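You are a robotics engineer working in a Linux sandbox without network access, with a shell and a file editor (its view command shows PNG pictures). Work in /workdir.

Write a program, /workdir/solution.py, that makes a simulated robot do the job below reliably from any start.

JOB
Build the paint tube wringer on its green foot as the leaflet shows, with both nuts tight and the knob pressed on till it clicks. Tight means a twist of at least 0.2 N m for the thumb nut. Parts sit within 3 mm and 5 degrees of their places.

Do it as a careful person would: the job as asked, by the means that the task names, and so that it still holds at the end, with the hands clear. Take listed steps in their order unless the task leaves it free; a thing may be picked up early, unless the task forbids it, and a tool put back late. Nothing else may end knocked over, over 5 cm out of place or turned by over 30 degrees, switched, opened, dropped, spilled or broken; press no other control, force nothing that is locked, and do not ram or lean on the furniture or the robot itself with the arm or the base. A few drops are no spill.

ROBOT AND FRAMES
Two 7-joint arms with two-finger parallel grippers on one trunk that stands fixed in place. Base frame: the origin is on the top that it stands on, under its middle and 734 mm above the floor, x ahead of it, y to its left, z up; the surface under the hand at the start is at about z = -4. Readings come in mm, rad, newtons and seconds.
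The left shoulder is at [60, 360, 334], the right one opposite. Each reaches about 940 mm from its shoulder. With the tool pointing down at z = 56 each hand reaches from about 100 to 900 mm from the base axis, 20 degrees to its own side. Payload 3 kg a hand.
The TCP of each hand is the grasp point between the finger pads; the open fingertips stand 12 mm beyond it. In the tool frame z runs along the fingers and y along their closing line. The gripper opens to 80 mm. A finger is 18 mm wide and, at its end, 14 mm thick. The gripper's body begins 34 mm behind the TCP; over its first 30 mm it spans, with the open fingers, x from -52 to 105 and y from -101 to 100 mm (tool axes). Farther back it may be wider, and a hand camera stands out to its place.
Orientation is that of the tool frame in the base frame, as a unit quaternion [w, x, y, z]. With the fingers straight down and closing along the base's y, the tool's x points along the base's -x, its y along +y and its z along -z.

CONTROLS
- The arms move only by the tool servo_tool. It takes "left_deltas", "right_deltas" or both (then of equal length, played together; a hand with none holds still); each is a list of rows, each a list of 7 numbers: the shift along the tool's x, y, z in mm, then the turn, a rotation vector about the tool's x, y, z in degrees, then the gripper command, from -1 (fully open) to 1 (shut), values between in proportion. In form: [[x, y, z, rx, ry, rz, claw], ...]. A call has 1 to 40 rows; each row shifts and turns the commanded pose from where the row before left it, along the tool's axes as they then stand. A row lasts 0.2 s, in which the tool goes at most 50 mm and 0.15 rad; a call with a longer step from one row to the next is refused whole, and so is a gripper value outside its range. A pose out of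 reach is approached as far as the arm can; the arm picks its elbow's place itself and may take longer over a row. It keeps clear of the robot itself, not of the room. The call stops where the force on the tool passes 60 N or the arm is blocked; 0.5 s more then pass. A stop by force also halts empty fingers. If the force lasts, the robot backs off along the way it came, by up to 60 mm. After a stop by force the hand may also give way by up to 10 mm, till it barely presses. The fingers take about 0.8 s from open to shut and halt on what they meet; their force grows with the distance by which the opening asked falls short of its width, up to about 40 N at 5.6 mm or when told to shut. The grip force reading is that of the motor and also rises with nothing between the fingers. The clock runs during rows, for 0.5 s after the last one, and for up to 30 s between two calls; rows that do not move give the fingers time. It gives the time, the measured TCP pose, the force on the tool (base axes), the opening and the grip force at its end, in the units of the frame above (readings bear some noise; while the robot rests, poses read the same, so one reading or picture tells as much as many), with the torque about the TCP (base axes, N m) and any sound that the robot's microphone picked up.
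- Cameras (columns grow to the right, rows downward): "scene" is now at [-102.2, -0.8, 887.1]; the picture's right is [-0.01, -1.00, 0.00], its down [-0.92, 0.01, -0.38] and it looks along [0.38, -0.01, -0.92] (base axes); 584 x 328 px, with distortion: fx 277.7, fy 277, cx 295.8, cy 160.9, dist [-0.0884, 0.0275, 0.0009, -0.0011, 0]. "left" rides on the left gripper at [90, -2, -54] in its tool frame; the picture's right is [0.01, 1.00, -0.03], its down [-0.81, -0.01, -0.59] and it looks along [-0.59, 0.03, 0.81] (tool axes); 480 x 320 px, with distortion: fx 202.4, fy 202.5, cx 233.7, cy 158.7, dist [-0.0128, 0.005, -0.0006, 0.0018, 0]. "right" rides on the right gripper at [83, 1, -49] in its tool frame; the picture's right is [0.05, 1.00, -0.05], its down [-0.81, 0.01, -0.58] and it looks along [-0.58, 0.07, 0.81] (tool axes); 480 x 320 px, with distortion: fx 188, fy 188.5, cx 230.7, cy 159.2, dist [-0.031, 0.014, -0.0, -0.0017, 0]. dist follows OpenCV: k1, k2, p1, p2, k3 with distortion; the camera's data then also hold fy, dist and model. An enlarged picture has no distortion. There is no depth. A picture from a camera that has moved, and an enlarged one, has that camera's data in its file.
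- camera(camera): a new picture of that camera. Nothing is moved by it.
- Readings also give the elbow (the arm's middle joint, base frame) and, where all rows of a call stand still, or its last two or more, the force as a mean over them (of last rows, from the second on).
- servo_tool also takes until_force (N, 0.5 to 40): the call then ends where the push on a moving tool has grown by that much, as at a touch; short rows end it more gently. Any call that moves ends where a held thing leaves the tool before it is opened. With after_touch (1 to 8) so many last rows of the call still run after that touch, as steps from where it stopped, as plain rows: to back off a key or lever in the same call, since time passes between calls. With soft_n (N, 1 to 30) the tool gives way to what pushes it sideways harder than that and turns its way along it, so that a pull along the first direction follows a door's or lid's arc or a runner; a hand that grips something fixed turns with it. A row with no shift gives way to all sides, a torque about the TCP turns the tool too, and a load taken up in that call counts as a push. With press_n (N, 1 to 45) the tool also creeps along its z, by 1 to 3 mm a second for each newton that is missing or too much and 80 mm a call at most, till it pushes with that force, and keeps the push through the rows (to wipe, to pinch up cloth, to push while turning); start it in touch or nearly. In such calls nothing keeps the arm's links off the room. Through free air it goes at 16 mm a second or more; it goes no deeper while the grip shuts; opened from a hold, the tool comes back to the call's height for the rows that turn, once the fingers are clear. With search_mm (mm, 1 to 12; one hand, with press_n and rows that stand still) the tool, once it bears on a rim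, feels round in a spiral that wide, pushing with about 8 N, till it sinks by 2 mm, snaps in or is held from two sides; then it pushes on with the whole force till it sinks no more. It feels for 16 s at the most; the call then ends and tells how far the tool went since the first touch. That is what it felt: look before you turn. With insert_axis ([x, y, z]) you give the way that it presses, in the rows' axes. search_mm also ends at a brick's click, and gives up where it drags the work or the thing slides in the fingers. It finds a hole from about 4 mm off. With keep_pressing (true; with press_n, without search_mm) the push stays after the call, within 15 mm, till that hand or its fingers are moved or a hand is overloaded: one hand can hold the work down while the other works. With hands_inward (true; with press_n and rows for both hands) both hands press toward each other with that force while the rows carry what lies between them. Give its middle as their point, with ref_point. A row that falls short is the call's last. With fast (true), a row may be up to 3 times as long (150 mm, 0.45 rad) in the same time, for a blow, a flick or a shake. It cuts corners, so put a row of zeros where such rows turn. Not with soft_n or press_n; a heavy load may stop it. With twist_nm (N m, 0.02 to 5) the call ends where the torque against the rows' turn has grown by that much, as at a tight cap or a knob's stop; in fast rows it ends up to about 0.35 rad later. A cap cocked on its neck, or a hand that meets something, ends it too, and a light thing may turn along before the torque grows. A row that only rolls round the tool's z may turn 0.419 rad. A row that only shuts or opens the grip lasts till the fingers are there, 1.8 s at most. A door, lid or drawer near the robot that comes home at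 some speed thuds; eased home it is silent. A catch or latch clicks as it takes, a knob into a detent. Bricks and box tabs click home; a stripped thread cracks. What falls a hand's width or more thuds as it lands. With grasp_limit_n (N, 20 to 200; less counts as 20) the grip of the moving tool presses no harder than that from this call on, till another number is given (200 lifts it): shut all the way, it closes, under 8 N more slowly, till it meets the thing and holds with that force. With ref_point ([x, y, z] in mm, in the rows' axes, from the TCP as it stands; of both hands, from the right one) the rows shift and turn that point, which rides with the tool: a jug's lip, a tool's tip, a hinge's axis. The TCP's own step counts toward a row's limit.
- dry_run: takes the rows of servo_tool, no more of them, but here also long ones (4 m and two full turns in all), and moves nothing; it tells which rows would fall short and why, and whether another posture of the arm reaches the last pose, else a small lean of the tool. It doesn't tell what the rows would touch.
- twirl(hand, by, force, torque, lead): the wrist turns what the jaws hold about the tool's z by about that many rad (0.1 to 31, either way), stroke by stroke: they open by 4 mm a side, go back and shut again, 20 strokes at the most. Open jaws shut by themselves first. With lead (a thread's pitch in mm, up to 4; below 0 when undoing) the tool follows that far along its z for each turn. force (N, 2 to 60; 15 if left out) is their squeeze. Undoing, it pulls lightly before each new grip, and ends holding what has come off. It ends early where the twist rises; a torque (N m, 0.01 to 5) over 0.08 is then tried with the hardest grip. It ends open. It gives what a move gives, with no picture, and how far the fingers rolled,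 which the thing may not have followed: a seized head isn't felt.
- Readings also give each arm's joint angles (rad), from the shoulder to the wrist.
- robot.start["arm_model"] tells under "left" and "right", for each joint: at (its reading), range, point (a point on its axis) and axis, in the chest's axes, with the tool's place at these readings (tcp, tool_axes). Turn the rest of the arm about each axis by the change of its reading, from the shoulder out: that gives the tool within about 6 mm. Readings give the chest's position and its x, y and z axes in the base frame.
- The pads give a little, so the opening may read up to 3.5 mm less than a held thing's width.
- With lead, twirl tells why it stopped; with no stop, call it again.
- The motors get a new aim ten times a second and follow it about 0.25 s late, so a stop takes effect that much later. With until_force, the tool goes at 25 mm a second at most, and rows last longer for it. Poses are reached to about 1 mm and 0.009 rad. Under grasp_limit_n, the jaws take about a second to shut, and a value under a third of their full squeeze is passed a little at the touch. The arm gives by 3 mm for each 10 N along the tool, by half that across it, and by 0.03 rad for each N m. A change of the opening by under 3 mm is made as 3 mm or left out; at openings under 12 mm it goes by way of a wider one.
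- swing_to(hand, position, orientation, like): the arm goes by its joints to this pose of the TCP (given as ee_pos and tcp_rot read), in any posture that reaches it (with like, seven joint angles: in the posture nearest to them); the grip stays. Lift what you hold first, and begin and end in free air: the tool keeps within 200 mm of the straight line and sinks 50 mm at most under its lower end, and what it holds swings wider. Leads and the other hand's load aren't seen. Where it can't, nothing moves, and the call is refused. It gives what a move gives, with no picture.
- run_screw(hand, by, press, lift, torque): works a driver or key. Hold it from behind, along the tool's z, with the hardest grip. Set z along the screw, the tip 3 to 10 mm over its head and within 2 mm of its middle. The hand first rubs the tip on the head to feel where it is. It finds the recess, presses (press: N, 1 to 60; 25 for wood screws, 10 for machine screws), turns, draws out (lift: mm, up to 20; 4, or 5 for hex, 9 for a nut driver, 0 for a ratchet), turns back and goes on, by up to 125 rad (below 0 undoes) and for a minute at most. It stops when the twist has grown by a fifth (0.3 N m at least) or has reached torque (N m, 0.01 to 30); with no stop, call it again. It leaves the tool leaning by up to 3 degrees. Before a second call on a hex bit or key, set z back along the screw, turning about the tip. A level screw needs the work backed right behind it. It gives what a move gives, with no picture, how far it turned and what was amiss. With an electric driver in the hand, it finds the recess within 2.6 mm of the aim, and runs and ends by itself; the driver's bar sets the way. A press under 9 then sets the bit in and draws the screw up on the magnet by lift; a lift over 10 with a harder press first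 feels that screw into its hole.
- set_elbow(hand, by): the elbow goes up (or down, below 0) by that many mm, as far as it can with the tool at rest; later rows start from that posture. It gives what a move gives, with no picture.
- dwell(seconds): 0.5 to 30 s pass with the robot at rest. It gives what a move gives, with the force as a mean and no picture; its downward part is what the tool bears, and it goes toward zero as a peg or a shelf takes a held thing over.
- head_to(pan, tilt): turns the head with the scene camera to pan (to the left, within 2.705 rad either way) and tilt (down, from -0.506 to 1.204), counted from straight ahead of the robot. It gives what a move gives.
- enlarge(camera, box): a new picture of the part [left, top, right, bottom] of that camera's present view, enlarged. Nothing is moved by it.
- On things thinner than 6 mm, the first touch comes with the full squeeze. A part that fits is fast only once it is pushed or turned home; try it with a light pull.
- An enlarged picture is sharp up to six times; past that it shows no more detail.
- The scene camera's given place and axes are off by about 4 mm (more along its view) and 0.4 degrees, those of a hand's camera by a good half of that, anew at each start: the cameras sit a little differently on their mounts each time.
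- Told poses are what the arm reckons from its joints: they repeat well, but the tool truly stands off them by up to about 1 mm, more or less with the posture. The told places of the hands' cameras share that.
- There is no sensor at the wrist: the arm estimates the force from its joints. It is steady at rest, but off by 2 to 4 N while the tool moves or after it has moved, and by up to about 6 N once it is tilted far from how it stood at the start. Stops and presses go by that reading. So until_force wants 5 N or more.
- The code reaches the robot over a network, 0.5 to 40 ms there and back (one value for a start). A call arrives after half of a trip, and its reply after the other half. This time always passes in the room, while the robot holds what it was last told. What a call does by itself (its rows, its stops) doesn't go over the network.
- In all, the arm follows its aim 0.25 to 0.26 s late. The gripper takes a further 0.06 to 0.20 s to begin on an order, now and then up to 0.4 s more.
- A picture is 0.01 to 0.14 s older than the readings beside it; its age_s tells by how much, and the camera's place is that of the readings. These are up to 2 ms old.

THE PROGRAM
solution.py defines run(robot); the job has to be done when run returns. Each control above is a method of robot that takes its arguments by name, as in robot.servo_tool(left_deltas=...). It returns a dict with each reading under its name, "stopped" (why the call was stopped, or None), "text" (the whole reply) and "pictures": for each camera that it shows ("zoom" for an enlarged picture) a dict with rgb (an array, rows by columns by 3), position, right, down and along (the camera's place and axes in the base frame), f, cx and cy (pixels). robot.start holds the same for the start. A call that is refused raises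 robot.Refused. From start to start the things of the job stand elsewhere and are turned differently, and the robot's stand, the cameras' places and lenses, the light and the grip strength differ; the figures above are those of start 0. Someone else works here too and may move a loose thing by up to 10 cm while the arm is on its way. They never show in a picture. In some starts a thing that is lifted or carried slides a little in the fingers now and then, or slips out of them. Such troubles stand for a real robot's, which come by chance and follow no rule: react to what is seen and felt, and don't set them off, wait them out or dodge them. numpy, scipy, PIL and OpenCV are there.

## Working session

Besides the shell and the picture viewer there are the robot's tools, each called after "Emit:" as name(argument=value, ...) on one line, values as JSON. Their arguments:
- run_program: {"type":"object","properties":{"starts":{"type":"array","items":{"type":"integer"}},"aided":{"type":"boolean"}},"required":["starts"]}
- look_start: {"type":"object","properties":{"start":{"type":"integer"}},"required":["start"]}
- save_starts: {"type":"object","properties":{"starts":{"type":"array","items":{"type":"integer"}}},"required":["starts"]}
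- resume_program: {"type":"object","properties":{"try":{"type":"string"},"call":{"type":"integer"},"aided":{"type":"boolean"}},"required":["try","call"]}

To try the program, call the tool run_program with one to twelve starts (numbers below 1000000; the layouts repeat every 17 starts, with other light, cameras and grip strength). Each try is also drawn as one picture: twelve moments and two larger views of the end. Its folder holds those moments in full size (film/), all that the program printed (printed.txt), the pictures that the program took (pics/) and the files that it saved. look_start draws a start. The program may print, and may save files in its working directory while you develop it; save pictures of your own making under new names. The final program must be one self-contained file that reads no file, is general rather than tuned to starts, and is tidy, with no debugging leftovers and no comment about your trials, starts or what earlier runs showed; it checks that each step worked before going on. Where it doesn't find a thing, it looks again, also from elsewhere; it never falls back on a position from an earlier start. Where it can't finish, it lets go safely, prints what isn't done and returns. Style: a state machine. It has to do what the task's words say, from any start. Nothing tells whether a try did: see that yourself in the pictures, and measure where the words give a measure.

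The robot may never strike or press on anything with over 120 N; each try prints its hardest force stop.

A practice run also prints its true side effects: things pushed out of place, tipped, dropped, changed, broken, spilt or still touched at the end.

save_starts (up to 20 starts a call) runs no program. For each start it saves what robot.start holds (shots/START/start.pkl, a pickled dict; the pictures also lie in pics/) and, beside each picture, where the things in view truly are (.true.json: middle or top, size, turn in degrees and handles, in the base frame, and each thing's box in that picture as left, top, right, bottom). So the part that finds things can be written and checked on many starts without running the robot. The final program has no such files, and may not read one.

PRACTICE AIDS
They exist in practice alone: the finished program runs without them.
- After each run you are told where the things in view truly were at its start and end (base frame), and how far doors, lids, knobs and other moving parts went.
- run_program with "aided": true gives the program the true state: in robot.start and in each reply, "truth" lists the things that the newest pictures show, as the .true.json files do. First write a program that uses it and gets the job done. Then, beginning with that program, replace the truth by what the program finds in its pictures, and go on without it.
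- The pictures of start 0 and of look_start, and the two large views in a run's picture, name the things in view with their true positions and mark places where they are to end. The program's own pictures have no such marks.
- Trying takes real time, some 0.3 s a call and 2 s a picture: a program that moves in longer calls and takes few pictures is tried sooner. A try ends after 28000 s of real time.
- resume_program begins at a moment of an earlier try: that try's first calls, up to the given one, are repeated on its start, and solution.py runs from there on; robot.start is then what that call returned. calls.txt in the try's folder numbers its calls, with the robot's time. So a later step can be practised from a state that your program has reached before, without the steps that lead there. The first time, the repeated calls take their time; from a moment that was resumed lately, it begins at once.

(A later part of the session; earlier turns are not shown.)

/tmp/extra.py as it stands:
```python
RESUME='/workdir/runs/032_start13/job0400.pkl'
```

Emit:
run_program(starts=[43,44,46,49,50,52,53,54,57,64,65,59], aided=true)

```text
start 43: the program ran to its end; ended at 891 s after 447 calls; force stops 0; side effects: none; picture: runs/037_start43/film.png
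truly, at the start (base frame, mm): brass saddle middle [223.0, 143.0, 8.0], turned 134.0 degrees; brass saddle middle [446.0, 106.0, 8.0], turned 174.0 degrees; spacer block middle [408.0, 178.0, 8.0], turned 101.0 degrees; spacer block middle [297.0, 285.0, 8.0], turned -180.0 degrees; top block middle [164.0, 64.0, 3.0], turned 3.0 degrees; top block middle [333.0, -213.0, 10.0], turned -66.0 degrees; drive roller middle [425.0, 314.0, 14.0], turned 5.0 degrees; top roller middle [489.0, 332.0, 14.0], turned 5.0 degrees; bridge plate middle [430.0, -152.0, 14.0], turned -145.0 degrees; thumb nut middle [281.0, -356.0, 0.0], turned -85.0 degrees; thumb nut middle [168.0, -127.0, 0.0], turned 107.0 degrees; winding knob middle [362.0, -244.0, 21.0], turned 71.0 degrees; leaflet middle [635.0, 49.0, 122.0], turned -94.0 degrees; roller board middle [457.0, 329.0, -2.0], turned -85.0 degrees; bridge board middle [374.0, -190.0, 1.0], turned -97.0 degrees
truly, at the end (base frame, mm): brass saddle middle [360.0, 133.0, 20.0], turned 85.0 degrees; brass saddle middle [350.0, 27.0, 20.0], turned -95.0 degrees; spacer block middle [351.0, 28.0, 51.0], turned -95.0 degrees; spacer block middle [360.0, 132.0, 51.0], turned 85.0 degrees; top block middle [360.0, 133.0, 76.0], turned 85.0 degrees; drive roller middle [354.0, 68.0, 35.0], turned 175.0 degrees; top roller middle [356.0, 80.0, 66.0], turned 175.0 degrees; bridge plate middle [355.0, 80.0, 91.0], turned -95.0 degrees; thumb nut middle [344.0, 134.0, 102.0], turned 59.0 degrees; thumb nut middle [366.0, 26.0, 102.0], turned 149.0 degrees; winding knob middle [347.0, -2.0, 35.0], turned 174.0 degrees; steel cup middle [285.0, 632.0, 8.0], turned -67.0 degrees
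1107s 447 calls; [447] The wringer is built.

start 44: the program ran to its end; ended at 831 s after 444 calls; force stops 0; side effects: none; picture: runs/037_start44/film.png
truly, at the start (base frame, mm): brass saddle middle [441.0, 42.0, 10.0], turned 47.0 degrees; brass saddle middle [216.0, 57.0, 10.0], turned -147.0 degrees; spacer block middle [182.0, 11.0, 10.0], turned 121.0 degrees; spacer block middle [152.0, -112.0, 10.0], turned 60.0 degrees; top block middle [290.0, 302.0, 5.0], turned 38.0 degrees; top block middle [231.0, -55.0, 5.0], turned 108.0 degrees; drive roller middle [387.0, 178.0, 17.0], turned -173.0 degrees; top roller middle [443.0, 196.0, 17.0], turned 7.0 degrees; bridge plate middle [320.0, -301.0, 17.0], turned -52.0 degrees; thumb nut middle [264.0, -148.0, 2.0], turned 68.0 degrees; thumb nut middle [447.0, -24.0, 2.0], turned -26.0 degrees; winding knob middle [362.0, -402.0, 23.0], turned 61.0 degrees; leaflet middle [610.0, -22.0, 119.0], turned -89.0 degrees; roller board middle [414.0, 192.0, 1.0], turned -83.0 degrees; bridge board middle [319.0, -345.0, 4.0], turned -52.0 degrees
truly, at the end (base frame, mm): brass saddle middle [323.0, -96.0, 21.0], turned -88.0 degrees; drive roller middle [323.0, -56.0, 36.0], turned -178.0 degrees; top roller middle [322.0, -45.0, 65.0], turned 2.0 degrees; bridge plate middle [322.0, -45.0, 89.0], turned -88.0 degrees; thumb nut middle [306.0, 5.0, 99.0], turned -84.0 degrees; thumb nut middle [339.0, -95.0, 99.0], turned 109.0 degrees; winding knob middle [325.0, -124.0, 36.0], turned 2.0 degrees
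987s 444 calls; [444] The wringer is built.

start 46: the program ran to its end; ended at 835 s after 448 calls; force stops 0; side effects: none; picture: runs/037_start46/film.png
truly, at the start (base frame, mm): brass saddle middle [212.0, -73.0, 10.0], turned 101.0 degrees; brass saddle middle [97.0, -122.0, 10.0], turned -167.0 degrees; spacer block middle [63.0, 151.0, 10.0], turned -39.0 degrees; spacer block middle [228.0, -350.0, 10.0], turned -48.0 degrees; top block middle [415.0, 120.0, 5.0], turned -117.0 degrees; top block middle [156.0, -163.0, 5.0], turned 23.0 degrees; drive roller middle [449.0, -269.0, 17.0], turned 23.0 degrees; top roller middle [398.0, -304.0, 17.0], turned -157.0 degrees; bridge plate middle [288.0, 165.0, 17.0], turned 97.0 degrees; thumb nut middle [347.0, -325.0, 2.0], turned -36.0 degrees; thumb nut middle [471.0, -38.0, 2.0], turned -133.0 degrees; winding knob middle [302.0, 256.0, 23.0], turned 4.0 degrees; leaflet middle [611.0, 11.0, 122.0], turned -85.0 degrees; roller board middle [426.0, -291.0, 1.0], turned 113.0 degrees
truly, at the end (base frame, mm): brass saddle middle [352.0, -92.0, 21.0], turned 96.0 degrees; spacer block middle [351.0, -92.0, 50.0], turned -84.0 degrees; top block middle [351.0, -92.0, 74.0], turned -84.0 degrees; drive roller middle [348.0, -53.0, 35.0], turned -174.0 degrees; top roller middle [346.0, -42.0, 64.0], turned -174.0 degrees; bridge plate middle [346.0, -42.0, 87.0], turned 96.0 degrees; thumb nut middle [327.0, 5.0, 98.0], turned 145.0 degrees; thumb nut middle [366.0, -90.0, 98.0], turned 22.0 degrees; winding knob middle [355.0, -119.0, 35.0], turned 6.0 degrees; ledge middle [290.0, 686.0, 11.0], turned -68.0 degrees
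1094s 448 calls; [448] The wringer is built.

start 49: the program ran to its end; ended at 1043 s after 543 calls; force stops 0; side effects: none; picture: runs/037_start49/film.png
truly, at the start (base frame, mm): brass saddle middle [372.0, -318.0, 12.0], turned 88.0 degrees; brass saddle middle [134.0, 179.0, 12.0], turned -26.0 degrees; spacer block middle [406.0, 198.0, 12.0], turned -127.0 degrees; spacer block middle [238.0, -260.0, 12.0], turned -159.0 degrees; top block middle [421.0, 109.0, 7.0], turned 61.0 degrees; top block middle [285.0, 272.0, 7.0], turned 108.0 degrees; drive roller middle [349.0, 326.0, 19.0], turned 3.0 degrees; top roller middle [413.0, 342.0, 19.0], turned 3.0 degrees; bridge plate middle [480.0, -97.0, 20.0], turned -109.0 degrees; thumb nut middle [375.0, -17.0, 4.0], turned -42.0 degrees; thumb nut middle [463.0, 50.0, 4.0], turned -64.0 degrees; winding knob middle [482.0, -221.0, 26.0], turned -162.0 degrees; leaflet middle [605.0, 130.0, 125.0], turned -83.0 degrees; bridge board middle [459.0, -154.0, 6.0], turned -72.0 degrees; roller board middle [381.0, 340.0, 2.0], turned -87.0 degrees
truly, at the end (base frame, mm): brass saddle middle [342.0, 34.0, 24.0], turned -84.0 degrees; brass saddle middle [332.0, 142.0, 24.0], turned -84.0 degrees; spacer block middle [342.0, 34.0, 56.0], turned -84.0 degrees; spacer block middle [332.0, 142.0, 56.0], turned 95.0 degrees; top block middle [332.0, 142.0, 82.0], turned 96.0 degrees; drive roller middle [338.0, 77.0, 40.0], turned -175.0 degrees; top roller middle [337.0, 88.0, 71.0], turned 6.0 degrees; bridge plate middle [338.0, 88.0, 96.0], turned -85.0 degrees; thumb nut middle [316.0, 140.0, 108.0], turned -129.0 degrees; thumb nut middle [358.0, 36.0, 108.0], turned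 -104.0 degrees; winding knob middle [345.0, 5.0, 40.0], turned 5.0 degrees; steel cup middle [247.0, 584.0, 13.0], turned -96.0 degrees
1209s 543 calls; [90] the brass saddle slipped out of the fingers. | [239] the left spacer block is not fast in its place. | [307] the fingers did not come round the top block. x2 | [543] The wringer is built.

start 50: the program ran to its end; ended at 886 s after 441 calls; force stops 0; side effects: none; picture: runs/037_start50/film.png
truly, at the start (base frame, mm): brass saddle middle [164.0, -117.0, 15.0], turned -120.0 degrees; brass saddle middle [211.0, 73.0, 15.0], turned -32.0 degrees; spacer block middle [324.0, 316.0, 15.0], turned 64.0 degrees; spacer block middle [246.0, -4.0, 15.0], turned 75.0 degrees; top block middle [322.0, 263.0, 10.0], turned -88.0 degrees; top block middle [170.0, 15.0, 10.0], turned 174.0 degrees; drive roller middle [420.0, 241.0, 21.0], turned -7.0 degrees; top roller middle [486.0, 244.0, 21.0], turned -7.0 degrees; bridge plate middle [380.0, -269.0, 22.0], turned -111.0 degrees; thumb nut middle [390.0, -108.0, 7.0], turned 30.0 degrees; thumb nut middle [481.0, 112.0, 7.0], turned 28.0 degrees; winding knob middle [393.0, -375.0, 29.0], turned 28.0 degrees; roller board middle [454.0, 248.0, 5.0], turned -97.0 degrees; leaflet middle [622.0, -25.0, 125.0], turned -96.0 degrees; steel cup middle [343.0, 488.0, 15.0], turned -91.0 degrees; head rail middle [480.0, 537.0, 5.0], turned 10.0 degrees
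truly, at the end (base frame, mm): brass saddle middle [334.0, -46.0, 28.0], turned -97.0 degrees; spacer block middle [346.0, 64.0, 60.0], turned 83.0 degrees; spacer block middle [334.0, -47.0, 60.0], turned 83.0 degrees; top block middle [334.0, -46.0, 87.0], turned 84.0 degrees; drive roller middle [339.0, -3.0, 44.0], turned 173.0 degrees; top roller middle [340.0, 8.0, 76.0], turned 174.0 degrees; bridge plate middle [340.0, 8.0, 102.0], turned -97.0 degrees; thumb nut middle [330.0, 65.0, 113.0], turned 157.0 degrees; thumb nut middle [350.0, -48.0, 113.0], turned 0.0 degrees; winding knob middle [330.0, -76.0, 44.0], turned 173.0 degrees; steel cup middle [357.0, 605.0, 15.0], turned -103.0 degrees; steel cup middle [343.0, 488.0, 15.0], turned -91.0 degrees
1082s 441 calls; [441] The wringer is built.

start 52: the program ran to its end; ended at 947 s after 559 calls; force stops 0; side effects: none; picture: runs/037_start52/film.png
truly, at the start (base frame, mm): brass saddle middle [236.0, 290.0, 14.0], turned 144.0 degrees; brass saddle middle [405.0, -61.0, 14.0], turned 96.0 degrees; spacer block middle [389.0, 49.0, 14.0], turned 150.0 degrees; spacer block middle [221.0, -177.0, 14.0], turned -134.0 degrees; top block middle [219.0, 72.0, 9.0], turned -74.0 degrees; top block middle [138.0, -149.0, 9.0], turned -63.0 degrees; drive roller middle [360.0, 169.0, 20.0], turned -155.0 degrees; top roller middle [407.0, 205.0, 20.0], turned 25.0 degrees; bridge plate middle [474.0, -306.0, 22.0], turned -137.0 degrees; thumb nut middle [215.0, -293.0, 6.0], turned 154.0 degrees; winding knob middle [428.0, -416.0, 28.0], turned -166.0 degrees; leaflet middle [595.0, -51.0, 125.0], turned -84.0 degrees; bridge board middle [422.0, -352.0, 8.0], turned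 -85.0 degrees; roller board middle [381.0, 193.0, 3.0], turned -65.0 degrees; head rail middle [357.0, 430.0, 4.0], turned 26.0 degrees
truly, at the end (base frame, mm): brass saddle middle [318.0, -135.0, 27.0], turned 96.0 degrees; spacer block middle [319.0, -135.0, 59.0], turned -83.0 degrees; top block middle [319.0, -135.0, 85.0], turned -84.0 degrees; drive roller middle [314.0, -92.0, 43.0], turned -174.0 degrees; top roller middle [313.0, -80.0, 74.0], turned -174.0 degrees; bridge plate middle [313.0, -80.0, 100.0], turned -84.0 degrees; thumb nut middle [335.0, -133.0, 112.0], turned 26.0 degrees; thumb nut middle [291.0, -27.0, 112.0], turned -179.0 degrees; winding knob middle [321.0, -165.0, 43.0], turned 6.0 degrees; clamp bar middle [354.0, 673.0, 12.0], turned -53.0 degrees; ledge middle [237.0, 661.0, 14.0], turned -84.0 degrees
1112s 559 calls; [234] the spacer block has to be taken anew. | [292] the left spacer block is not fast in its place. | [559] The wringer is built.

start 53: the program ran to its end; ended at 1083 s after 531 calls; force stops 0; side effects: none; picture: runs/037_start53/film.png
truly, at the start (base frame, mm): brass saddle middle [269.0, -284.0, 4.0], turned 151.0 degrees; brass saddle middle [180.0, -293.0, 4.0], turned -136.0 degrees; spacer block middle [389.0, -296.0, 4.0], turned 30.0 degrees; spacer block middle [380.0, -529.0, 4.0], turned 86.0 degrees; top block middle [196.0, -456.0, -1.0], turned 131.0 degrees; top block middle [38.0, -749.0, -1.0], turned -100.0 degrees; drive roller middle [318.0, -148.0, 11.0], turned 25.0 degrees; top roller middle [365.0, -113.0, 11.0], turned 25.0 degrees; bridge plate middle [320.0, -706.0, 11.0], turned -71.0 degrees; thumb nut middle [304.0, -353.0, -3.0], turned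 107.0 degrees; thumb nut middle [448.0, -695.0, -3.0], turned 22.0 degrees; winding knob middle [321.0, -815.0, 17.0], turned 123.0 degrees; bridge board middle [305.0, -751.0, -1.0], turned -71.0 degrees; head rail middle [420.0, 43.0, -4.0], turned -29.0 degrees; roller board middle [340.0, -126.0, -4.0], turned -65.0 degrees; steel cup middle [277.0, 77.0, 4.0], turned -79.0 degrees
truly, at the end (base frame, mm): brass saddle middle [306.0, -503.0, 15.0], turned 87.0 degrees; brass saddle middle [311.0, -405.0, 15.0], turned -93.0 degrees; spacer block middle [305.0, -502.0, 44.0], turned -93.0 degrees; spacer block middle [311.0, -405.0, 44.0], turned 87.0 degrees; top block middle [311.0, -405.0, 67.0], turned -93.0 degrees; top block middle [306.0, -503.0, 67.0], turned -94.0 degrees; drive roller middle [308.0, -464.0, 29.0], turned 177.0 degrees; top roller middle [308.0, -454.0, 57.0], turned 177.0 degrees; bridge plate middle [308.0, -454.0, 80.0], turned -93.0 degrees; thumb nut middle [297.0, -405.0, 91.0], turned -153.0 degrees; thumb nut middle [320.0, -503.0, 91.0], turned 154.0 degrees; winding knob middle [304.0, -529.0, 29.0], turned -3.0 degrees; easel base middle [379.0, 524.0, 7.0], turned -93.0 degrees
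1349s 531 calls; [72] [72 139s] approach ASIDE top block [ 196. -456.    1.] right cost 6.2 lean 30 | [79] the top block needs another grasp. | [151] the arm did not go the planned way. | [308] [308 675s] approach ASIDE top block [ 197. -456.    2.] right cost 11.0 lean 27 | [315] the top block has moved. | [317] [317 702s] approach ASIDE top block [ 196. -456.    1.] right cost 16.0 lean 4 | [325] the arm did not go the planned way. | [326] [326 727s] approach ASIDE top block [ 196. -456.    1.] right cost 20.0 lean 27 | [334] the top block is not where it was. | [366] [366 809s] approach ASIDE bridge plate [ 320. -707.   11.] right cost 2.0 lean 15 | [531] The wringer is built.

start 54: the program ran to its end; ended at 1031 s after 655 calls; force stops 0; side effects: none; picture: runs/037_start54/film.png
truly, at the start (base frame, mm): brass saddle middle [276.0, -212.0, 10.0], turned 147.0 degrees; brass saddle middle [147.0, -75.0, 10.0], turned -119.0 degrees; spacer block middle [429.0, -281.0, 10.0], turned -110.0 degrees; top block middle [520.0, -482.0, 4.0], turned 13.0 degrees; top block middle [184.0, -32.0, 4.0], turned 106.0 degrees; drive roller middle [397.0, -143.0, 17.0], turned 37.0 degrees; top roller middle [455.0, -146.0, 17.0], turned 165.0 degrees; bridge plate middle [432.0, -499.0, 15.0], turned 98.0 degrees; thumb nut middle [533.0, -705.0, 1.0], turned 159.0 degrees; thumb nut middle [338.0, -460.0, 9.0], turned 98.0 degrees; winding knob middle [342.0, -594.0, 23.0], turned 160.0 degrees; roller board middle [428.0, -139.0, 0.0], turned -105.0 degrees; bridge board middle [370.0, -522.0, 2.0], turned -110.0 degrees; leaflet middle [628.0, -259.0, 118.0], turned -85.0 degrees; head rail middle [408.0, 247.0, 0.0], turned 45.0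 degrees; steel cup middle [247.0, 160.0, 8.0], turned -128.0 degrees
truly, at the end (base frame, mm): brass saddle middle [349.0, -378.0, 22.0], turned 94.0 degrees; brass saddle middle [340.0, -268.0, 22.0], turned -86.0 degrees; spacer block middle [341.0, -269.0, 54.0], turned -86.0 degrees; spacer block middle [349.0, -378.0, 54.0], turned 94.0 degrees; top block middle [349.0, -377.0, 81.0], turned -87.0 degrees; drive roller middle [346.0, -335.0, 38.0], turned -176.0 degrees; top roller middle [345.0, -323.0, 70.0], turned -176.0 degrees; bridge plate middle [345.0, -324.0, 95.0], turned -86.0 degrees; thumb nut middle [325.0, -270.0, 107.0], turned -67.0 degrees; winding knob middle [351.0, -408.0, 38.0], turned 4.0 degrees; easel base middle [292.0, 656.0, 11.0], turned -86.0 degrees
1293s 655 calls; [102] [102 144s] approach ASIDE thumb nut [ 338. -461.    8.] right cost 1.9 lean 15 | [152] the right brass saddle caught on its way down. x4 | [200] the brass saddle has to be taken anew. | [257] the brass saddle slipped out of the fingers. | [544] [544 1037s] approach ASIDE thumb nut [ 532. -705.    2.] right cost 2.9 lean 0 | [582] the thumb nut is not where it was. | [655] The wringer is built.

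start 57: the program ran to its end; ended at 892 s after 462 calls; force stops 0; side effects: none; picture: runs/037_start57/film.png
truly, at the start (base frame, mm): brass saddle middle [156.0, 205.0, 6.0], turned -63.0 degrees; brass saddle middle [254.0, 38.0, 6.0], turned -141.0 degrees; spacer block middle [226.0, -77.0, 6.0], turned -94.0 degrees; spacer block middle [471.0, -164.0, 6.0], turned -122.0 degrees; top block middle [262.0, 343.0, 1.0], turned -76.0 degrees; drive roller middle [368.0, 191.0, 12.0], turned -175.0 degrees; top roller middle [428.0, 207.0, 12.0], turned -175.0 degrees; bridge plate middle [389.0, -250.0, 12.0], turned -105.0 degrees; thumb nut middle [365.0, -457.0, -2.0], turned -16.0 degrees; thumb nut middle [139.0, -82.0, -2.0], turned -87.0 degrees; winding knob middle [336.0, -345.0, 19.0], turned -15.0 degrees; leaflet middle [614.0, -41.0, 127.0], turned -85.0 degrees; roller board middle [397.0, 204.0, -3.0], turned -85.0 degrees; bridge board middle [354.0, -277.0, 0.0], turned -105.0 degrees
truly, at the end (base frame, mm): brass saddle middle [335.0, -114.0, 18.0], turned -86.0 degrees; spacer block middle [335.0, -115.0, 47.0], turned -85.0 degrees; spacer block middle [327.0, -13.0, 47.0], turned 94.0 degrees; top block middle [335.0, -115.0, 72.0], turned 95.0 degrees; drive roller middle [332.0, -75.0, 32.0], turned -175.0 degrees; top roller middle [331.0, -63.0, 61.0], turned 5.0 degrees; bridge plate middle [331.0, -64.0, 85.0], turned -85.0 degrees; thumb nut middle [350.0, -113.0, 96.0], turned 132.0 degrees; thumb nut middle [312.0, -15.0, 96.0], turned -141.0 degrees; winding knob middle [338.0, -143.0, 32.0], turned -175.0 degrees; head rail middle [355.0, 500.0, -3.0], turned 5.0 degrees
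1005s 462 calls; [278] the top block needs another grasp. | [462] The wringer is built.

start 64: the program ran to its end; ended at 864 s after 437 calls; force stops 0; side effects: none; picture: runs/037_start64/film.png
truly, at the start (base frame, mm): brass saddle middle [160.0, 145.0, 8.0], turned 17.0 degrees; brass saddle middle [427.0, 22.0, 8.0], turned -58.0 degrees; spacer block middle [233.0, 282.0, 8.0], turned 38.0 degrees; spacer block middle [136.0, -202.0, 8.0], turned -113.0 degrees; top block middle [281.0, 229.0, 2.0], turned -88.0 degrees; top block middle [206.0, 108.0, 2.0], turned 16.0 degrees; drive roller middle [351.0, 392.0, 15.0], turned 158.0 degrees; top roller middle [415.0, 380.0, 15.0], turned 158.0 degrees; bridge plate middle [388.0, -160.0, 13.0], turned -118.0 degrees; thumb nut middle [164.0, 27.0, -1.0], turned 99.0 degrees; thumb nut middle [548.0, -244.0, -1.0], turned 100.0 degrees; winding knob middle [317.0, -238.0, 21.0], turned 152.0 degrees; leaflet middle [601.0, 141.0, 130.0], turned -88.0 degrees; roller board middle [385.0, 392.0, -3.0], turned -112.0 degrees; head rail middle [364.0, 691.0, -2.0], turned 2.0 degrees
truly, at the end (base frame, mm): brass saddle middle [319.0, 73.0, 21.0], turned -88.0 degrees; spacer block middle [315.0, 185.0, 53.0], turned 92.0 degrees; drive roller middle [317.0, 117.0, 36.0], turned 3.0 degrees; top roller middle [317.0, 128.0, 68.0], turned 2.0 degrees; bridge plate middle [318.0, 129.0, 95.0], turned -88.0 degrees; thumb nut middle [299.0, 184.0, 106.0], turned 88.0 degrees; thumb nut middle [335.0, 74.0, 106.0], turned -117.0 degrees; winding knob middle [320.0, 43.0, 36.0], turned 3.0 degrees
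1069s 437 calls; [437] The wringer is built.

start 65: the program ran to its end; ended at 897 s after 463 calls; force stops 0; side effects: none; picture: runs/037_start65/film.png
truly, at the start (base frame, mm): brass saddle middle [129.0, 167.0, 9.0], turned -120.0 degrees; brass saddle middle [216.0, 4.0, 9.0], turned -92.0 degrees; spacer block middle [198.0, 429.0, 9.0], turned 141.0 degrees; spacer block middle [280.0, -263.0, 9.0], turned -132.0 degrees; top block middle [383.0, 220.0, 4.0], turned 37.0 degrees; top block middle [270.0, 45.0, 4.0], turned -87.0 degrees; drive roller middle [328.0, -106.0, 15.0], turned 166.0 degrees; top roller middle [387.0, -107.0, 15.0], turned -14.0 degrees; bridge plate middle [330.0, 468.0, 16.0], turned 78.0 degrees; thumb nut middle [125.0, -152.0, 1.0], turned 44.0 degrees; thumb nut middle [132.0, -90.0, 1.0], turned 157.0 degrees; winding knob middle [306.0, 366.0, 23.0], turned -178.0 degrees; leaflet middle [525.0, 208.0, 126.0], turned -90.0 degrees; roller board middle [359.0, -100.0, -1.0], turned -104.0 degrees
truly, at the end (base frame, mm): brass saddle middle [270.0, 112.0, 22.0], turned -89.0 degrees; spacer block middle [269.0, 113.0, 54.0], turned -89.0 degrees; top block middle [270.0, 113.0, 80.0], turned -89.0 degrees; drive roller middle [269.0, 155.0, 37.0], turned 1.0 degrees; top roller middle [268.0, 167.0, 69.0], turned -179.0 degrees; bridge plate middle [268.0, 167.0, 95.0], turned -89.0 degrees; thumb nut middle [252.0, 222.0, 107.0], turned 112.0 degrees; thumb nut middle [285.0, 113.0, 107.0], turned -67.0 degrees; winding knob middle [270.0, 82.0, 37.0], turned 1.0 degrees
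1100s 463 calls; [421] the knob needs another grasp. x2 | [463] The wringer is built.

start 59: the program ran to its end; ended at 875 s after 431 calls; force stops 0; side effects: none; picture: runs/037_start59/film.png
truly, at the start (base frame, mm): brass saddle middle [146.0, 22.0, 12.0], turned 86.0 degrees; brass saddle middle [110.0, 130.0, 12.0], turned 143.0 degrees; spacer block middle [468.0, 67.0, 12.0], turned -144.0 degrees; spacer block middle [231.0, -141.0, 12.0], turned -138.0 degrees; top block middle [425.0, -70.0, 7.0], turned -57.0 degrees; top block middle [160.0, -214.0, 7.0], turned 116.0 degrees; drive roller middle [296.0, 177.0, 18.0], turned 149.0 degrees; top roller middle [353.0, 157.0, 18.0], turned -31.0 degrees; bridge plate middle [339.0, -304.0, 19.0], turned 118.0 degrees; thumb nut middle [328.0, -122.0, 5.0], turned -97.0 degrees; thumb nut middle [519.0, -353.0, 5.0], turned 43.0 degrees; winding knob middle [333.0, -400.0, 25.0], turned -157.0 degrees; leaflet middle [613.0, -17.0, 129.0], turned -94.0 degrees; bridge board middle [317.0, -336.0, 7.0], turned -74.0 degrees; head rail middle [459.0, 509.0, 4.0], turned 43.0 degrees; roller board middle [327.0, 172.0, 3.0], turned -121.0 degrees
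truly, at the end (base frame, mm): brass saddle middle [326.0, -47.0, 23.0], turned -94.0 degrees; drive roller middle [329.0, -9.0, 37.0], turned -3.0 degrees; bridge plate middle [330.0, 1.0, 88.0], turned -93.0 degrees; thumb nut middle [341.0, -48.0, 98.0], turned 84.0 degrees; thumb nut middle [319.0, 50.0, 98.0], turned -85.0 degrees; winding knob middle [325.0, -74.0, 37.0], turned -3.0 degrees; steel cup middle [341.0, 536.0, 13.0], turned -147.0 degrees; steel cup middle [350.0, 611.0, 13.0], turned -150.0 degrees
1067s 431 calls; [431] The wringer is built.
```

```bash
cd /workdir; cp -r src src_037 2>/dev/null; ls; wc -l src/*.py
```

```text
__pycache__
build.py
data.py
dev.py
dimfit.py
ed.py
footba.pkl
lg.sh
lib0.py
mont.py
notes.py
pics
plantest.py
rs.sh
runs
scales.pkl
shots
sighttest.py
sol.py
solution.py
src
src_030
src_032
src_036
src_037
src_old
start0
t1.py
t2.py
t3.py
t4.py
t5.py
t6.py
t7.py
t8.py
t9.py
world.py
   230 src/a_geom.py
   195 src/b_parts.py
   197 src/c_vision.py
   105 src/e_arm.py
   168 src/f_robot.py
   125 src/g_room.py
   234 src/h_sight.py
   361 src/i_plan.py
   688 src/k_job.py
    65 src/zz_dev.py
  2368 total
```

```bash
cd /workdir; cat build.py; cat lg.sh; cat rs.sh; cat ed.py
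```

```text
import glob,sys
def source(dev=True,upto='zzzz'):
    fs=[f for f in sorted(glob.glob('/workdir/src/*.py')) if (dev or 'zz_' not in f) and f.split('/')[-1]<upto]
    return ''.join(l for f in fs for l in open(f) if dev or not l.rstrip().endswith('# DEV'))
if __name__=='__main__':
    s=source('final' not in sys.argv)
    for a in sys.argv[1:]:
        if a.endswith('.py'): s+='\n'+open(a).read()
    open('/workdir/solution.py','w').write(s.rstrip('\n')+'\n'); compile(s,'solution.py','exec')
    open('/workdir/sol.py','w').write(source(False))
#!/bin/bash
# lg.sh run from to
awk -v a=$2 -v b=$3 '/^\[[0-9]+ /{n=substr($1,2)+0; p=(n>=a&&n<=b)} p' runs/$1/log.txt | cut -c1-${4:-190}
#!/bin/bash
# rs.sh run count : prepares a resume
echo "RESUME='/workdir/runs/$1/job$(printf %04d $2).pkl'" > /tmp/extra.py; [ -n "$3" ] && cat $3 >> /tmp/extra.py; python3 build.py /tmp/extra.py
echo call $(( $2 - $(awk -v n="[$2" '$1==n{exit} /REFUSED/{c++} END{print c+0}' runs/$1/log.txt) ))
def edit(p,*pairs):
    p='/workdir/src/'+p; s=open(p).read()
    for a,b in pairs:
        if isinstance(a,tuple):
            i=s.index(a[0]); j=s.index(a[1],i); s=s[:i]+b+s[j:]
        else:
            assert s.count(a)==1,(s.count(a),a); s=s.replace(a,b)
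    open(p,'w').write(s)
```

```bash
cd /workdir; sed -n 1,360p src/k_job.py
```

```text
# ---------------------------------------------------------------------------------------- the job

MOST_HITCHES = 24       # for one part
EASY = 8.0              # a plan that costs less than this needs no detour
MOST_SHIFTS = 6         # of parts to free spots, for one part
ROLLER_CLEAR = 17.0     # a block this far over its place is clear of the roller under it
DITHER = (0.0, 0.0, 1.3, -1.3)      # sideways, for each try at a seat with the same grip


class Hitch(Exception):
    """A step did not work out. By its weight it counts toward giving up."""

    def __init__(self, text, weight=1.0):
        super().__init__(text)
        self.weight = weight


class Job:
    """The state machine. Each state is a method that returns the next one; a hitch leads to `recover`."""

    def __init__(self, robot):
        self.robot = robot
        self.room = Room([Hand(robot, name) for name in HANDS])
        self.head = None
        self.hand = self.room.hands[0]
        self.plan = self.thing = None
        self.seat = None            # where the thing is to go; None while it is only being put aside
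        self.onward = None          # plans the way there
        self.reach = None           # the straight approach at hand
        self.target = None          # the thing's pose at the end of it
        self.grip = None            # the thing's pose in the tool frame, while it is held
        self.first_view = None      # of the thing, from the start of the approach
        self.is_fast = False        # the nut's twist has been felt, or the knob's click heard
        self.way_back = None        # where the tool is in the open again, while it is close to things
        self.last_seen = None       # where a missing thing was
        self.failed = None          # the state in which the latest hitch came
        self.hitches = self.misses = self.shifts = 0

    def run(self, state):
        while state:
            trace(self, state)  # DEV
            try:
                state = state()
            except (Hitch, self.robot.Refused) as hitch:
                print(f"Hitch: {hitch}.")
                self.hitches += getattr(hitch, "weight", 1.0)
                self.failed = self.failed if state == self.recover else state
                state = self.recover if self.hitches <= MOST_HITCHES else self.give_up

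    # ---- states that find the kit

    def prepare(self):
        self.robot.head_to(pan=0.0, tilt=1.0)
        self.head = Camera(self.robot, "scene", self.robot.camera(camera="scene")["pictures"]["scene"])
        for hand in self.room.hands:
            hand.move(nudged(hand.aim, max(400 - hand.pose[2, 3], 0) * Z - 80 * X), 200)
            self.park(hand)
            hand.rest()
            hand.handicap = 0.0 if hand.calibrate() else 6.0
            print('   handicap', hand.handicap, ps(hand.camera.error))  # DEV
        return self.seek_foot

    def seek_foot(self):
        room = self.room
        for swivel in (PARKED[0], -1.6):
            for hand in room.hands:
                hand.parked = np.array([swivel, *PARKED[1:]])
                self.park(hand)
            room.foot = find_foot(room, self.head.look, Overview(room, self.head.look()))
            if room.foot:
                break
        else:
            raise Hitch("the green foot is not to be seen")
        for hand in room.hands:
            in_the_way = hand.side * room.foot.place[1] > 190
            hand.parked = np.array([-1.6, *PARKED[1:]]) if in_the_way else PARKED
            self.park(hand)
        room.backdrop = find_backdrop(room, self.head.look)
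        return self.measure_foot

    def measure_foot(self):
        """Measures the foot from several sides. Where the lines of sight meet tells the kit's scale."""
        room, foot = self.room, self.room.foot
        eyes, poses = [], []
        seeds = [nudged(foot.pose, up * Z, angle * DEG * Z) for up in (-8, -4, 0, 4, 8) for angle in (-2, 0, 2)]
        for hand in self.vantages(foot.place + 40 * Z, 220):
            view = hand.look(foot.corners(), 12)
            score, pose = match(foot, view, [seeds], 20, doubts(8, 1.5))
            note('foot', Thing(FOOT, pose, foot.scale), [view], old=foot.pose)  # DEV
            if score > LEAST_SUPPORT:
                eyes.append(view.eye)
                poses.append(pose)
            if len(eyes) == 3:
                break
        if len(eyes) < 2 or np.ptp(eyes, axis=0).max() < 100:
            raise Hitch("the foot could not be measured")
        rays = np.array(poses)[:, :3, 3] - eyes
        spread = rays - rays.mean(0)
        growth = -np.sum(eyes * spread) / np.sum(spread ** 2)
        yaw = np.mean([turn_between(foot.pose, pose)[2] for pose in poses])
        print('   scale %.3f' % (foot.scale * growth), *(eyes + growth * rays))  # DEV
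        room.scale, place = foot.scale * growth, (eyes + growth * rays).mean(0)
        room.foot = Thing(FOOT, nudged(foot.pose, place - foot.place, yaw * Z), room.scale)
        room.table = room.foot.bottom(room.foot.pose)
        return self.true_up_head

    def true_up_head(self):
        """Finds the head camera's error from where it sees the foot."""
        head, foot = self.head, self.room.foot
        self.park_both()
        view = head.look(foot.corners(), 25)
        view = view.behind(self.room.blockers(view.eye, foot))
        score, pose = match(foot, view, [[foot.pose]], 20, doubts((5, 5, 0), 0))
        note('head', Thing(FOOT, pose, foot.scale), [view], self.room.table, foot.pose)  # DEV
        if score > LEAST_SUPPORT:
            head.error = inverse(head.told) @ foot.pose @ inverse(pose) @ head.told @ head.error
        return self.survey

    def survey(self):
        """Looks for the parts from the head."""
        room = self.room
        self.park_both()
        room.clutter = []
        for ahead, left in itertools.product((130, -130), (260, -260)):
            middle = room.foot.place + (ahead, left, 0)
            overview = Overview(room, self.head.look([middle - (150, 340, 0), middle + (150, 340, 0)]))
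            overview.keep_within(room.foot.place, PARTS_WITHIN)
            overview.leave_out(room.decoys)
            scan(room, self.head.look, overview)
            room.clutter += overview.clutter()
        return self.search if room.missing() else self.choose

    def search(self):
        """Looks for the missing parts with the hands, first where the head can't see."""
        room, eye = self.room, self.head.told[:3, 3]
        grid = room.grid(PARTS_WITHIN, 40)
        grid = grid[gaps(grid[:, None] + 15 * Z, room.stand + room.backdrop) > -10]
        odds = np.where(in_sight(eye, grid, room.blockers(eye), 15), 0.1, 1.0)
        odds /= 1 + (np.linalg.norm(grid - room.foot.place, axis=1) / 450) ** 8
        if self.last_seen is not None:
            odds += 9 * (np.linalg.norm(grid[:, :2] - self.last_seen[:2], axis=1) < 150)
        while room.missing() and odds.any():
            near = np.linalg.norm(grid[:, None] - grid, axis=2) < 150
            best = np.argmax(near @ odds * (odds > 0))
            if any(self.vantages(grid[best], 300, (20, 36))):
                view = self.scan_around(grid[best], 280)
                odds[view.behind(room.blockers(view.eye)).shows(grid, 20) & near[best]] = 0
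            odds[np.linalg.norm(grid - grid[best], axis=1) < 60] = 0
        kind = room.open_seats()[0].kind
        if not room.loose(kind):
            room.decoys = []
            raise Hitch(f"no {kind.name} is to be found", weight=7)
        return self.choose

    # ---- states that fetch a part

    def choose(self):
        """Plans the next part's way to its seat. Parts that are or will be hard to get at go to a free spot first."""
        room = self.room
        if not room.open_seats():
            return self.finish
        seat = room.open_seats()[0]
        things = room.loose(seat.kind)
        if not things:
            return self.survey
        for thing in room.loose():
            if not thing.may_wait and distance(thing.pose, room.foot.pose) < 200:
                thing.may_wait = True
                later, its_seat = room.at_turn_of(thing)
                direct = self.plan_mounting(later, [thing], its_seat, EASY)
                if self.adopt_detour(later, [thing], its_seat, direct):
                    return self.approach
        direct = self.plan_mounting(room, things, seat)
        if not direct:
            things += [other for other in room.loose() if other not in things
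                       and any(distance(other.pose, thing.pose) < 110 for thing in things)]
        if self.adopt_detour(room, things, seat, direct):
            return self.approach
        if not direct:
            return self.drag if self.failed == self.reconsider else self.reconsider
        self.adopt(direct, seat, self.mounting(seat))
        return self.approach

    def reconsider(self):
        """Takes a close look at parts that seem out of every hand's reach."""
        kind = self.room.open_seats()[0].kind
        for hand in self.room.hands:
            hand.barred = []
        for thing in self.room.loose(kind):
            if thing in self.room.things and any(self.vantages(thing.place, 200)):
                self.look_round(thing)
        raise Hitch(f"no hand can get at the {kind.name}", weight=2)

    def drag(self):
        """Slides a part that can't be grasped into the open, with the shut fingers pressing on it."""
        room = self.room
        self.thing = thing = room.loose(room.open_seats()[0].kind)[0]
        step = Planner(room, self.hand, thing).slide_out()
        if step is None:
            raise Hitch(f"the {thing.kind.name} is shut in")
        hand, reach = self.bring_best_hand(Planner.dragging, step)
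        hand.set_jaws(0)
        self.way_back = reach.start
        self.move(nudged(reach.pose, 8 * unit(reach.way_out)), 50)
        hand.move(nudged(reach.pose, -8 * unit(reach.way_out)), 10, until_force=5)
        hand.move(nudged(hand.aim, step), 30, press_n=8)
        thing.pose = nudged(thing.pose, (hand.pose - reach.pose)[:3, 3] * (1, 1, 0))
        hand.aim, self.way_back = hand.pose, nudged(hand.pose, reach.way_out)
        self.back_out()
        hand.set_jaws(WIDE_OPEN)
        self.failed, thing.failed_grasps, thing.way = None, [], None
        self.look_round(thing)
        return self.choose

    def approach(self):
        plan, hand = self.plan, self.plan.hand
        self.take_turn(hand)
        self.thing.failed_grasps.append((hand, plan.reach.pose))
        self.go_to(plan.reach)
        hand.set_jaws(plan.grasp.opening)
        return self.inspect

    def inspect(self):
        """Measures the thing and its neighbours from close by, as any of them may have been moved."""
        hand, thing = self.hand, self.thing
        self.first_view = self.look_round(thing)
        if not self.first_view:
            raise Hitch(f"the {thing.kind.name} is not where it was")
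        reach = Planner(self.room, hand, thing).picking(self.plan.grasp)
        if not reach or distance(reach.start, hand.pose) > 40 or angle_between(reach.start, hand.pose) > 20 * DEG:
            if not self.hitches:
                thing.failed_grasps.pop()
            raise Hitch(f"the {thing.kind.name} needs another grasp")
        self.reach, self.way_back = reach, hand.aim
        return self.grasp

    def grasp(self):
        hand, thing, grasp = self.hand, self.thing, self.plan.grasp
        if distance(self.reach.start, hand.pose) > 6:
            self.move(self.reach.start, 70)
        self.move(nudged(self.reach.pose, 24 * unit(self.reach.way_out)), 70)
        view = self.look_at(thing, 6)
        old = thing.pose  # DEV
        seeds = nearer_and_farther(thing.pose, self.first_view)
        _, thing.pose = best_fit(thing.shape, seeds, [self.first_view, view], doubts(3, (1, 1, 3)), reach=2.0)
        note('near', thing, [view], old=old)  # DEV
        if support(thing.shape, thing.pose, [view], slack=0.5) < 0.35:
            raise Hitch(f"the {thing.kind.name} has moved")
        pose = thing.pose @ inverse(grasp.before)
        if not hand.move(pose, 25, until_force=10):
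            if distance(hand.pose, pose) > thing.kind.overhang:
                raise Hitch(f"the fingers did not come round the {thing.kind.name}")
            self.move(nudged(hand.pose, 1.2 * Z), 25)
        hand.set_jaws(0)
        if not -3.5 < hand.width - grasp.width < 2.5:
            hand.set_jaws(grasp.opening)
            raise Hitch(f"the jaws missed the {thing.kind.name}")
        self.grip, self.misses, self.is_fast = inverse(hand.pose) @ pose @ grasp.after, 0, False
        self.way_back = nudged(hand.aim, self.reach.way_out)
        if thing.way is None:
            self.move(nudged(hand.aim, 5 * Z), 25)
        thing.way = None
        self.back_out()
        return self.carry

    def carry(self):
        self.measure_grip()
        self.reach = self.onward(Planner(self.room, self.hand, self.thing), self.grip, self.plan.grasp.width)
        if not self.reach or (self.seat and self.misses >= len(DITHER)):
            self.seat, self.onward = None, self.setting_down(self.thing)
            self.hand.handicap += self.misses / 2
            raise Hitch(f"the {self.thing.kind.name} has to be taken anew")
        self.target = self.reach.pose @ self.grip
        self.go_to(self.reach)
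        return self.align if self.seat else self.set_down

    def set_down(self):
        hand, thing = self.hand, self.thing
        self.measure_grip()
        self.way_back = hand.aim
        height = thing.bottom(thing.pose) - self.room.table
        self.move(nudged(hand.aim, (18 - height) * Z), 70)
        hand.move(nudged(hand.aim, -18.5 * Z), 15, until_force=6)
        self.release()
        self.back_out()
        self.shifts += 1
        thing.failed_grasps = []
        if not relocate(self.room, thing, hand.look):
            self.lose(thing)
        return self.choose

    # ---- states that fit a part

    def align(self):
        """Lines the thing up with its seat, both seen by the same camera from the same place."""
        room, hand, seat = self.room, self.hand, self.seat
        hand.rest()
        self.measure_grip()
        dither = DITHER[self.misses] * unit(np.cross(hand.pose[:3, 1], room.way(seat)))
        self.target = self.thing.turned_like(self.foot_error() @ nudged(self.target, dither), self.thing.pose)
        end = self.target @ inverse(self.grip)
        if Planner(room, hand, self.thing).tool_gap([end], hand.width) < -2:
            self.miss("has slid in the fingers")
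        self.way_back = nudged(end, self.reach.way_out)
        if not hand.move(nudged(end, self.reach.way_out - (HOVER - 5) * room.way(seat)), 40):
            self.miss("could not be lined up")
        return {NUT: self.start_nut, KNOB: self.press_knob}.get(seat.kind, self.lower)

    def lower(self):
        """Lowers the thing into its seat, or so far down the posts that it slides the rest of the way.

        Once on the posts, a block is borne outward, so that it passes the roller's end.
        """
        seat, thing, goal = self.seat, self.thing, self.room.goal(self.seat)
        if seat.may_slide and self.work_down(max(ROLLER_CLEAR - (self.target - goal)[2, 3], 0)):
            outward = 1.1 * unit((goal[:3, 3] - self.room.foot.place) * (1, 1, 0))
            self.target = nudged(self.target, outward)
            self.hand.move(nudged(self.hand.aim, outward))
            self.work_down(0)
        elif not seat.may_slide:
            self.work_down(0)
        self.measure_grip()
        print('   lowered', ps(inverse(self.target) @ self.thing.pose), self.hand.force)  # DEV
        height = np.clip(thing.place[2], goal[2, 3], goal[2, 3] + seat.may_slide * self.room.scale)
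        if not thing.is_near(nudged(self.target, (height - self.target[2, 3]) * Z), 4.5, 6):
            self.miss("caught on its way down")
        self.release()
        return self.check

    def start_nut(self):
        """Lowers the nut over its stud as far as the thread."""
        self.advance(2, 8, 6)
        if self.short_of_target() > 9 and self.jaws_hold():
            self.hand.feel_in(-Z, 5)
            print('   felt', self.short_of_target(), self.hand.force)  # DEV
        self.measure_grip()
        if self.short_of_target() > 10:
            self.miss("did not go over its stud")
        self.release()
        return self.tighten

    def tighten(self):
        """Screws the nut down. One that went tight before it was down is first backed off."""
        self.back_out()
        hand, reach = self.bring_best_hand(Planner.twirling, self.seat)
        hand.set_jaws(NUT_OPENING)
        pose, self.way_back = self.foot_error() @ reach.pose, reach.start
        for angle in [-10] * self.is_fast + [31] * 5:
            self.move(pose, 25, until_force=12)
            stop = hand.twirl(angle, 15 + self.hitches)
            print('   at', hand.pose[:3, 3] - pose[:3, 3], turn_between(pose, hand.pose) / DEG)  # DEV
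            pose = nudged(pose, rotation=turn_between(pose, hand.pose) * Z)
            self.way_back = nudged(pose, reach.way_out)
            hand.set_jaws(NUT_OPENING)
            if stop and angle > 0:
                break
        twist = re.search(r"(\d+\.\d+) N m", stop or "")
        self.is_fast = float(twist[1]) >= LEAST_TORQUE if twist else "torque asked for" in (stop or "")
```

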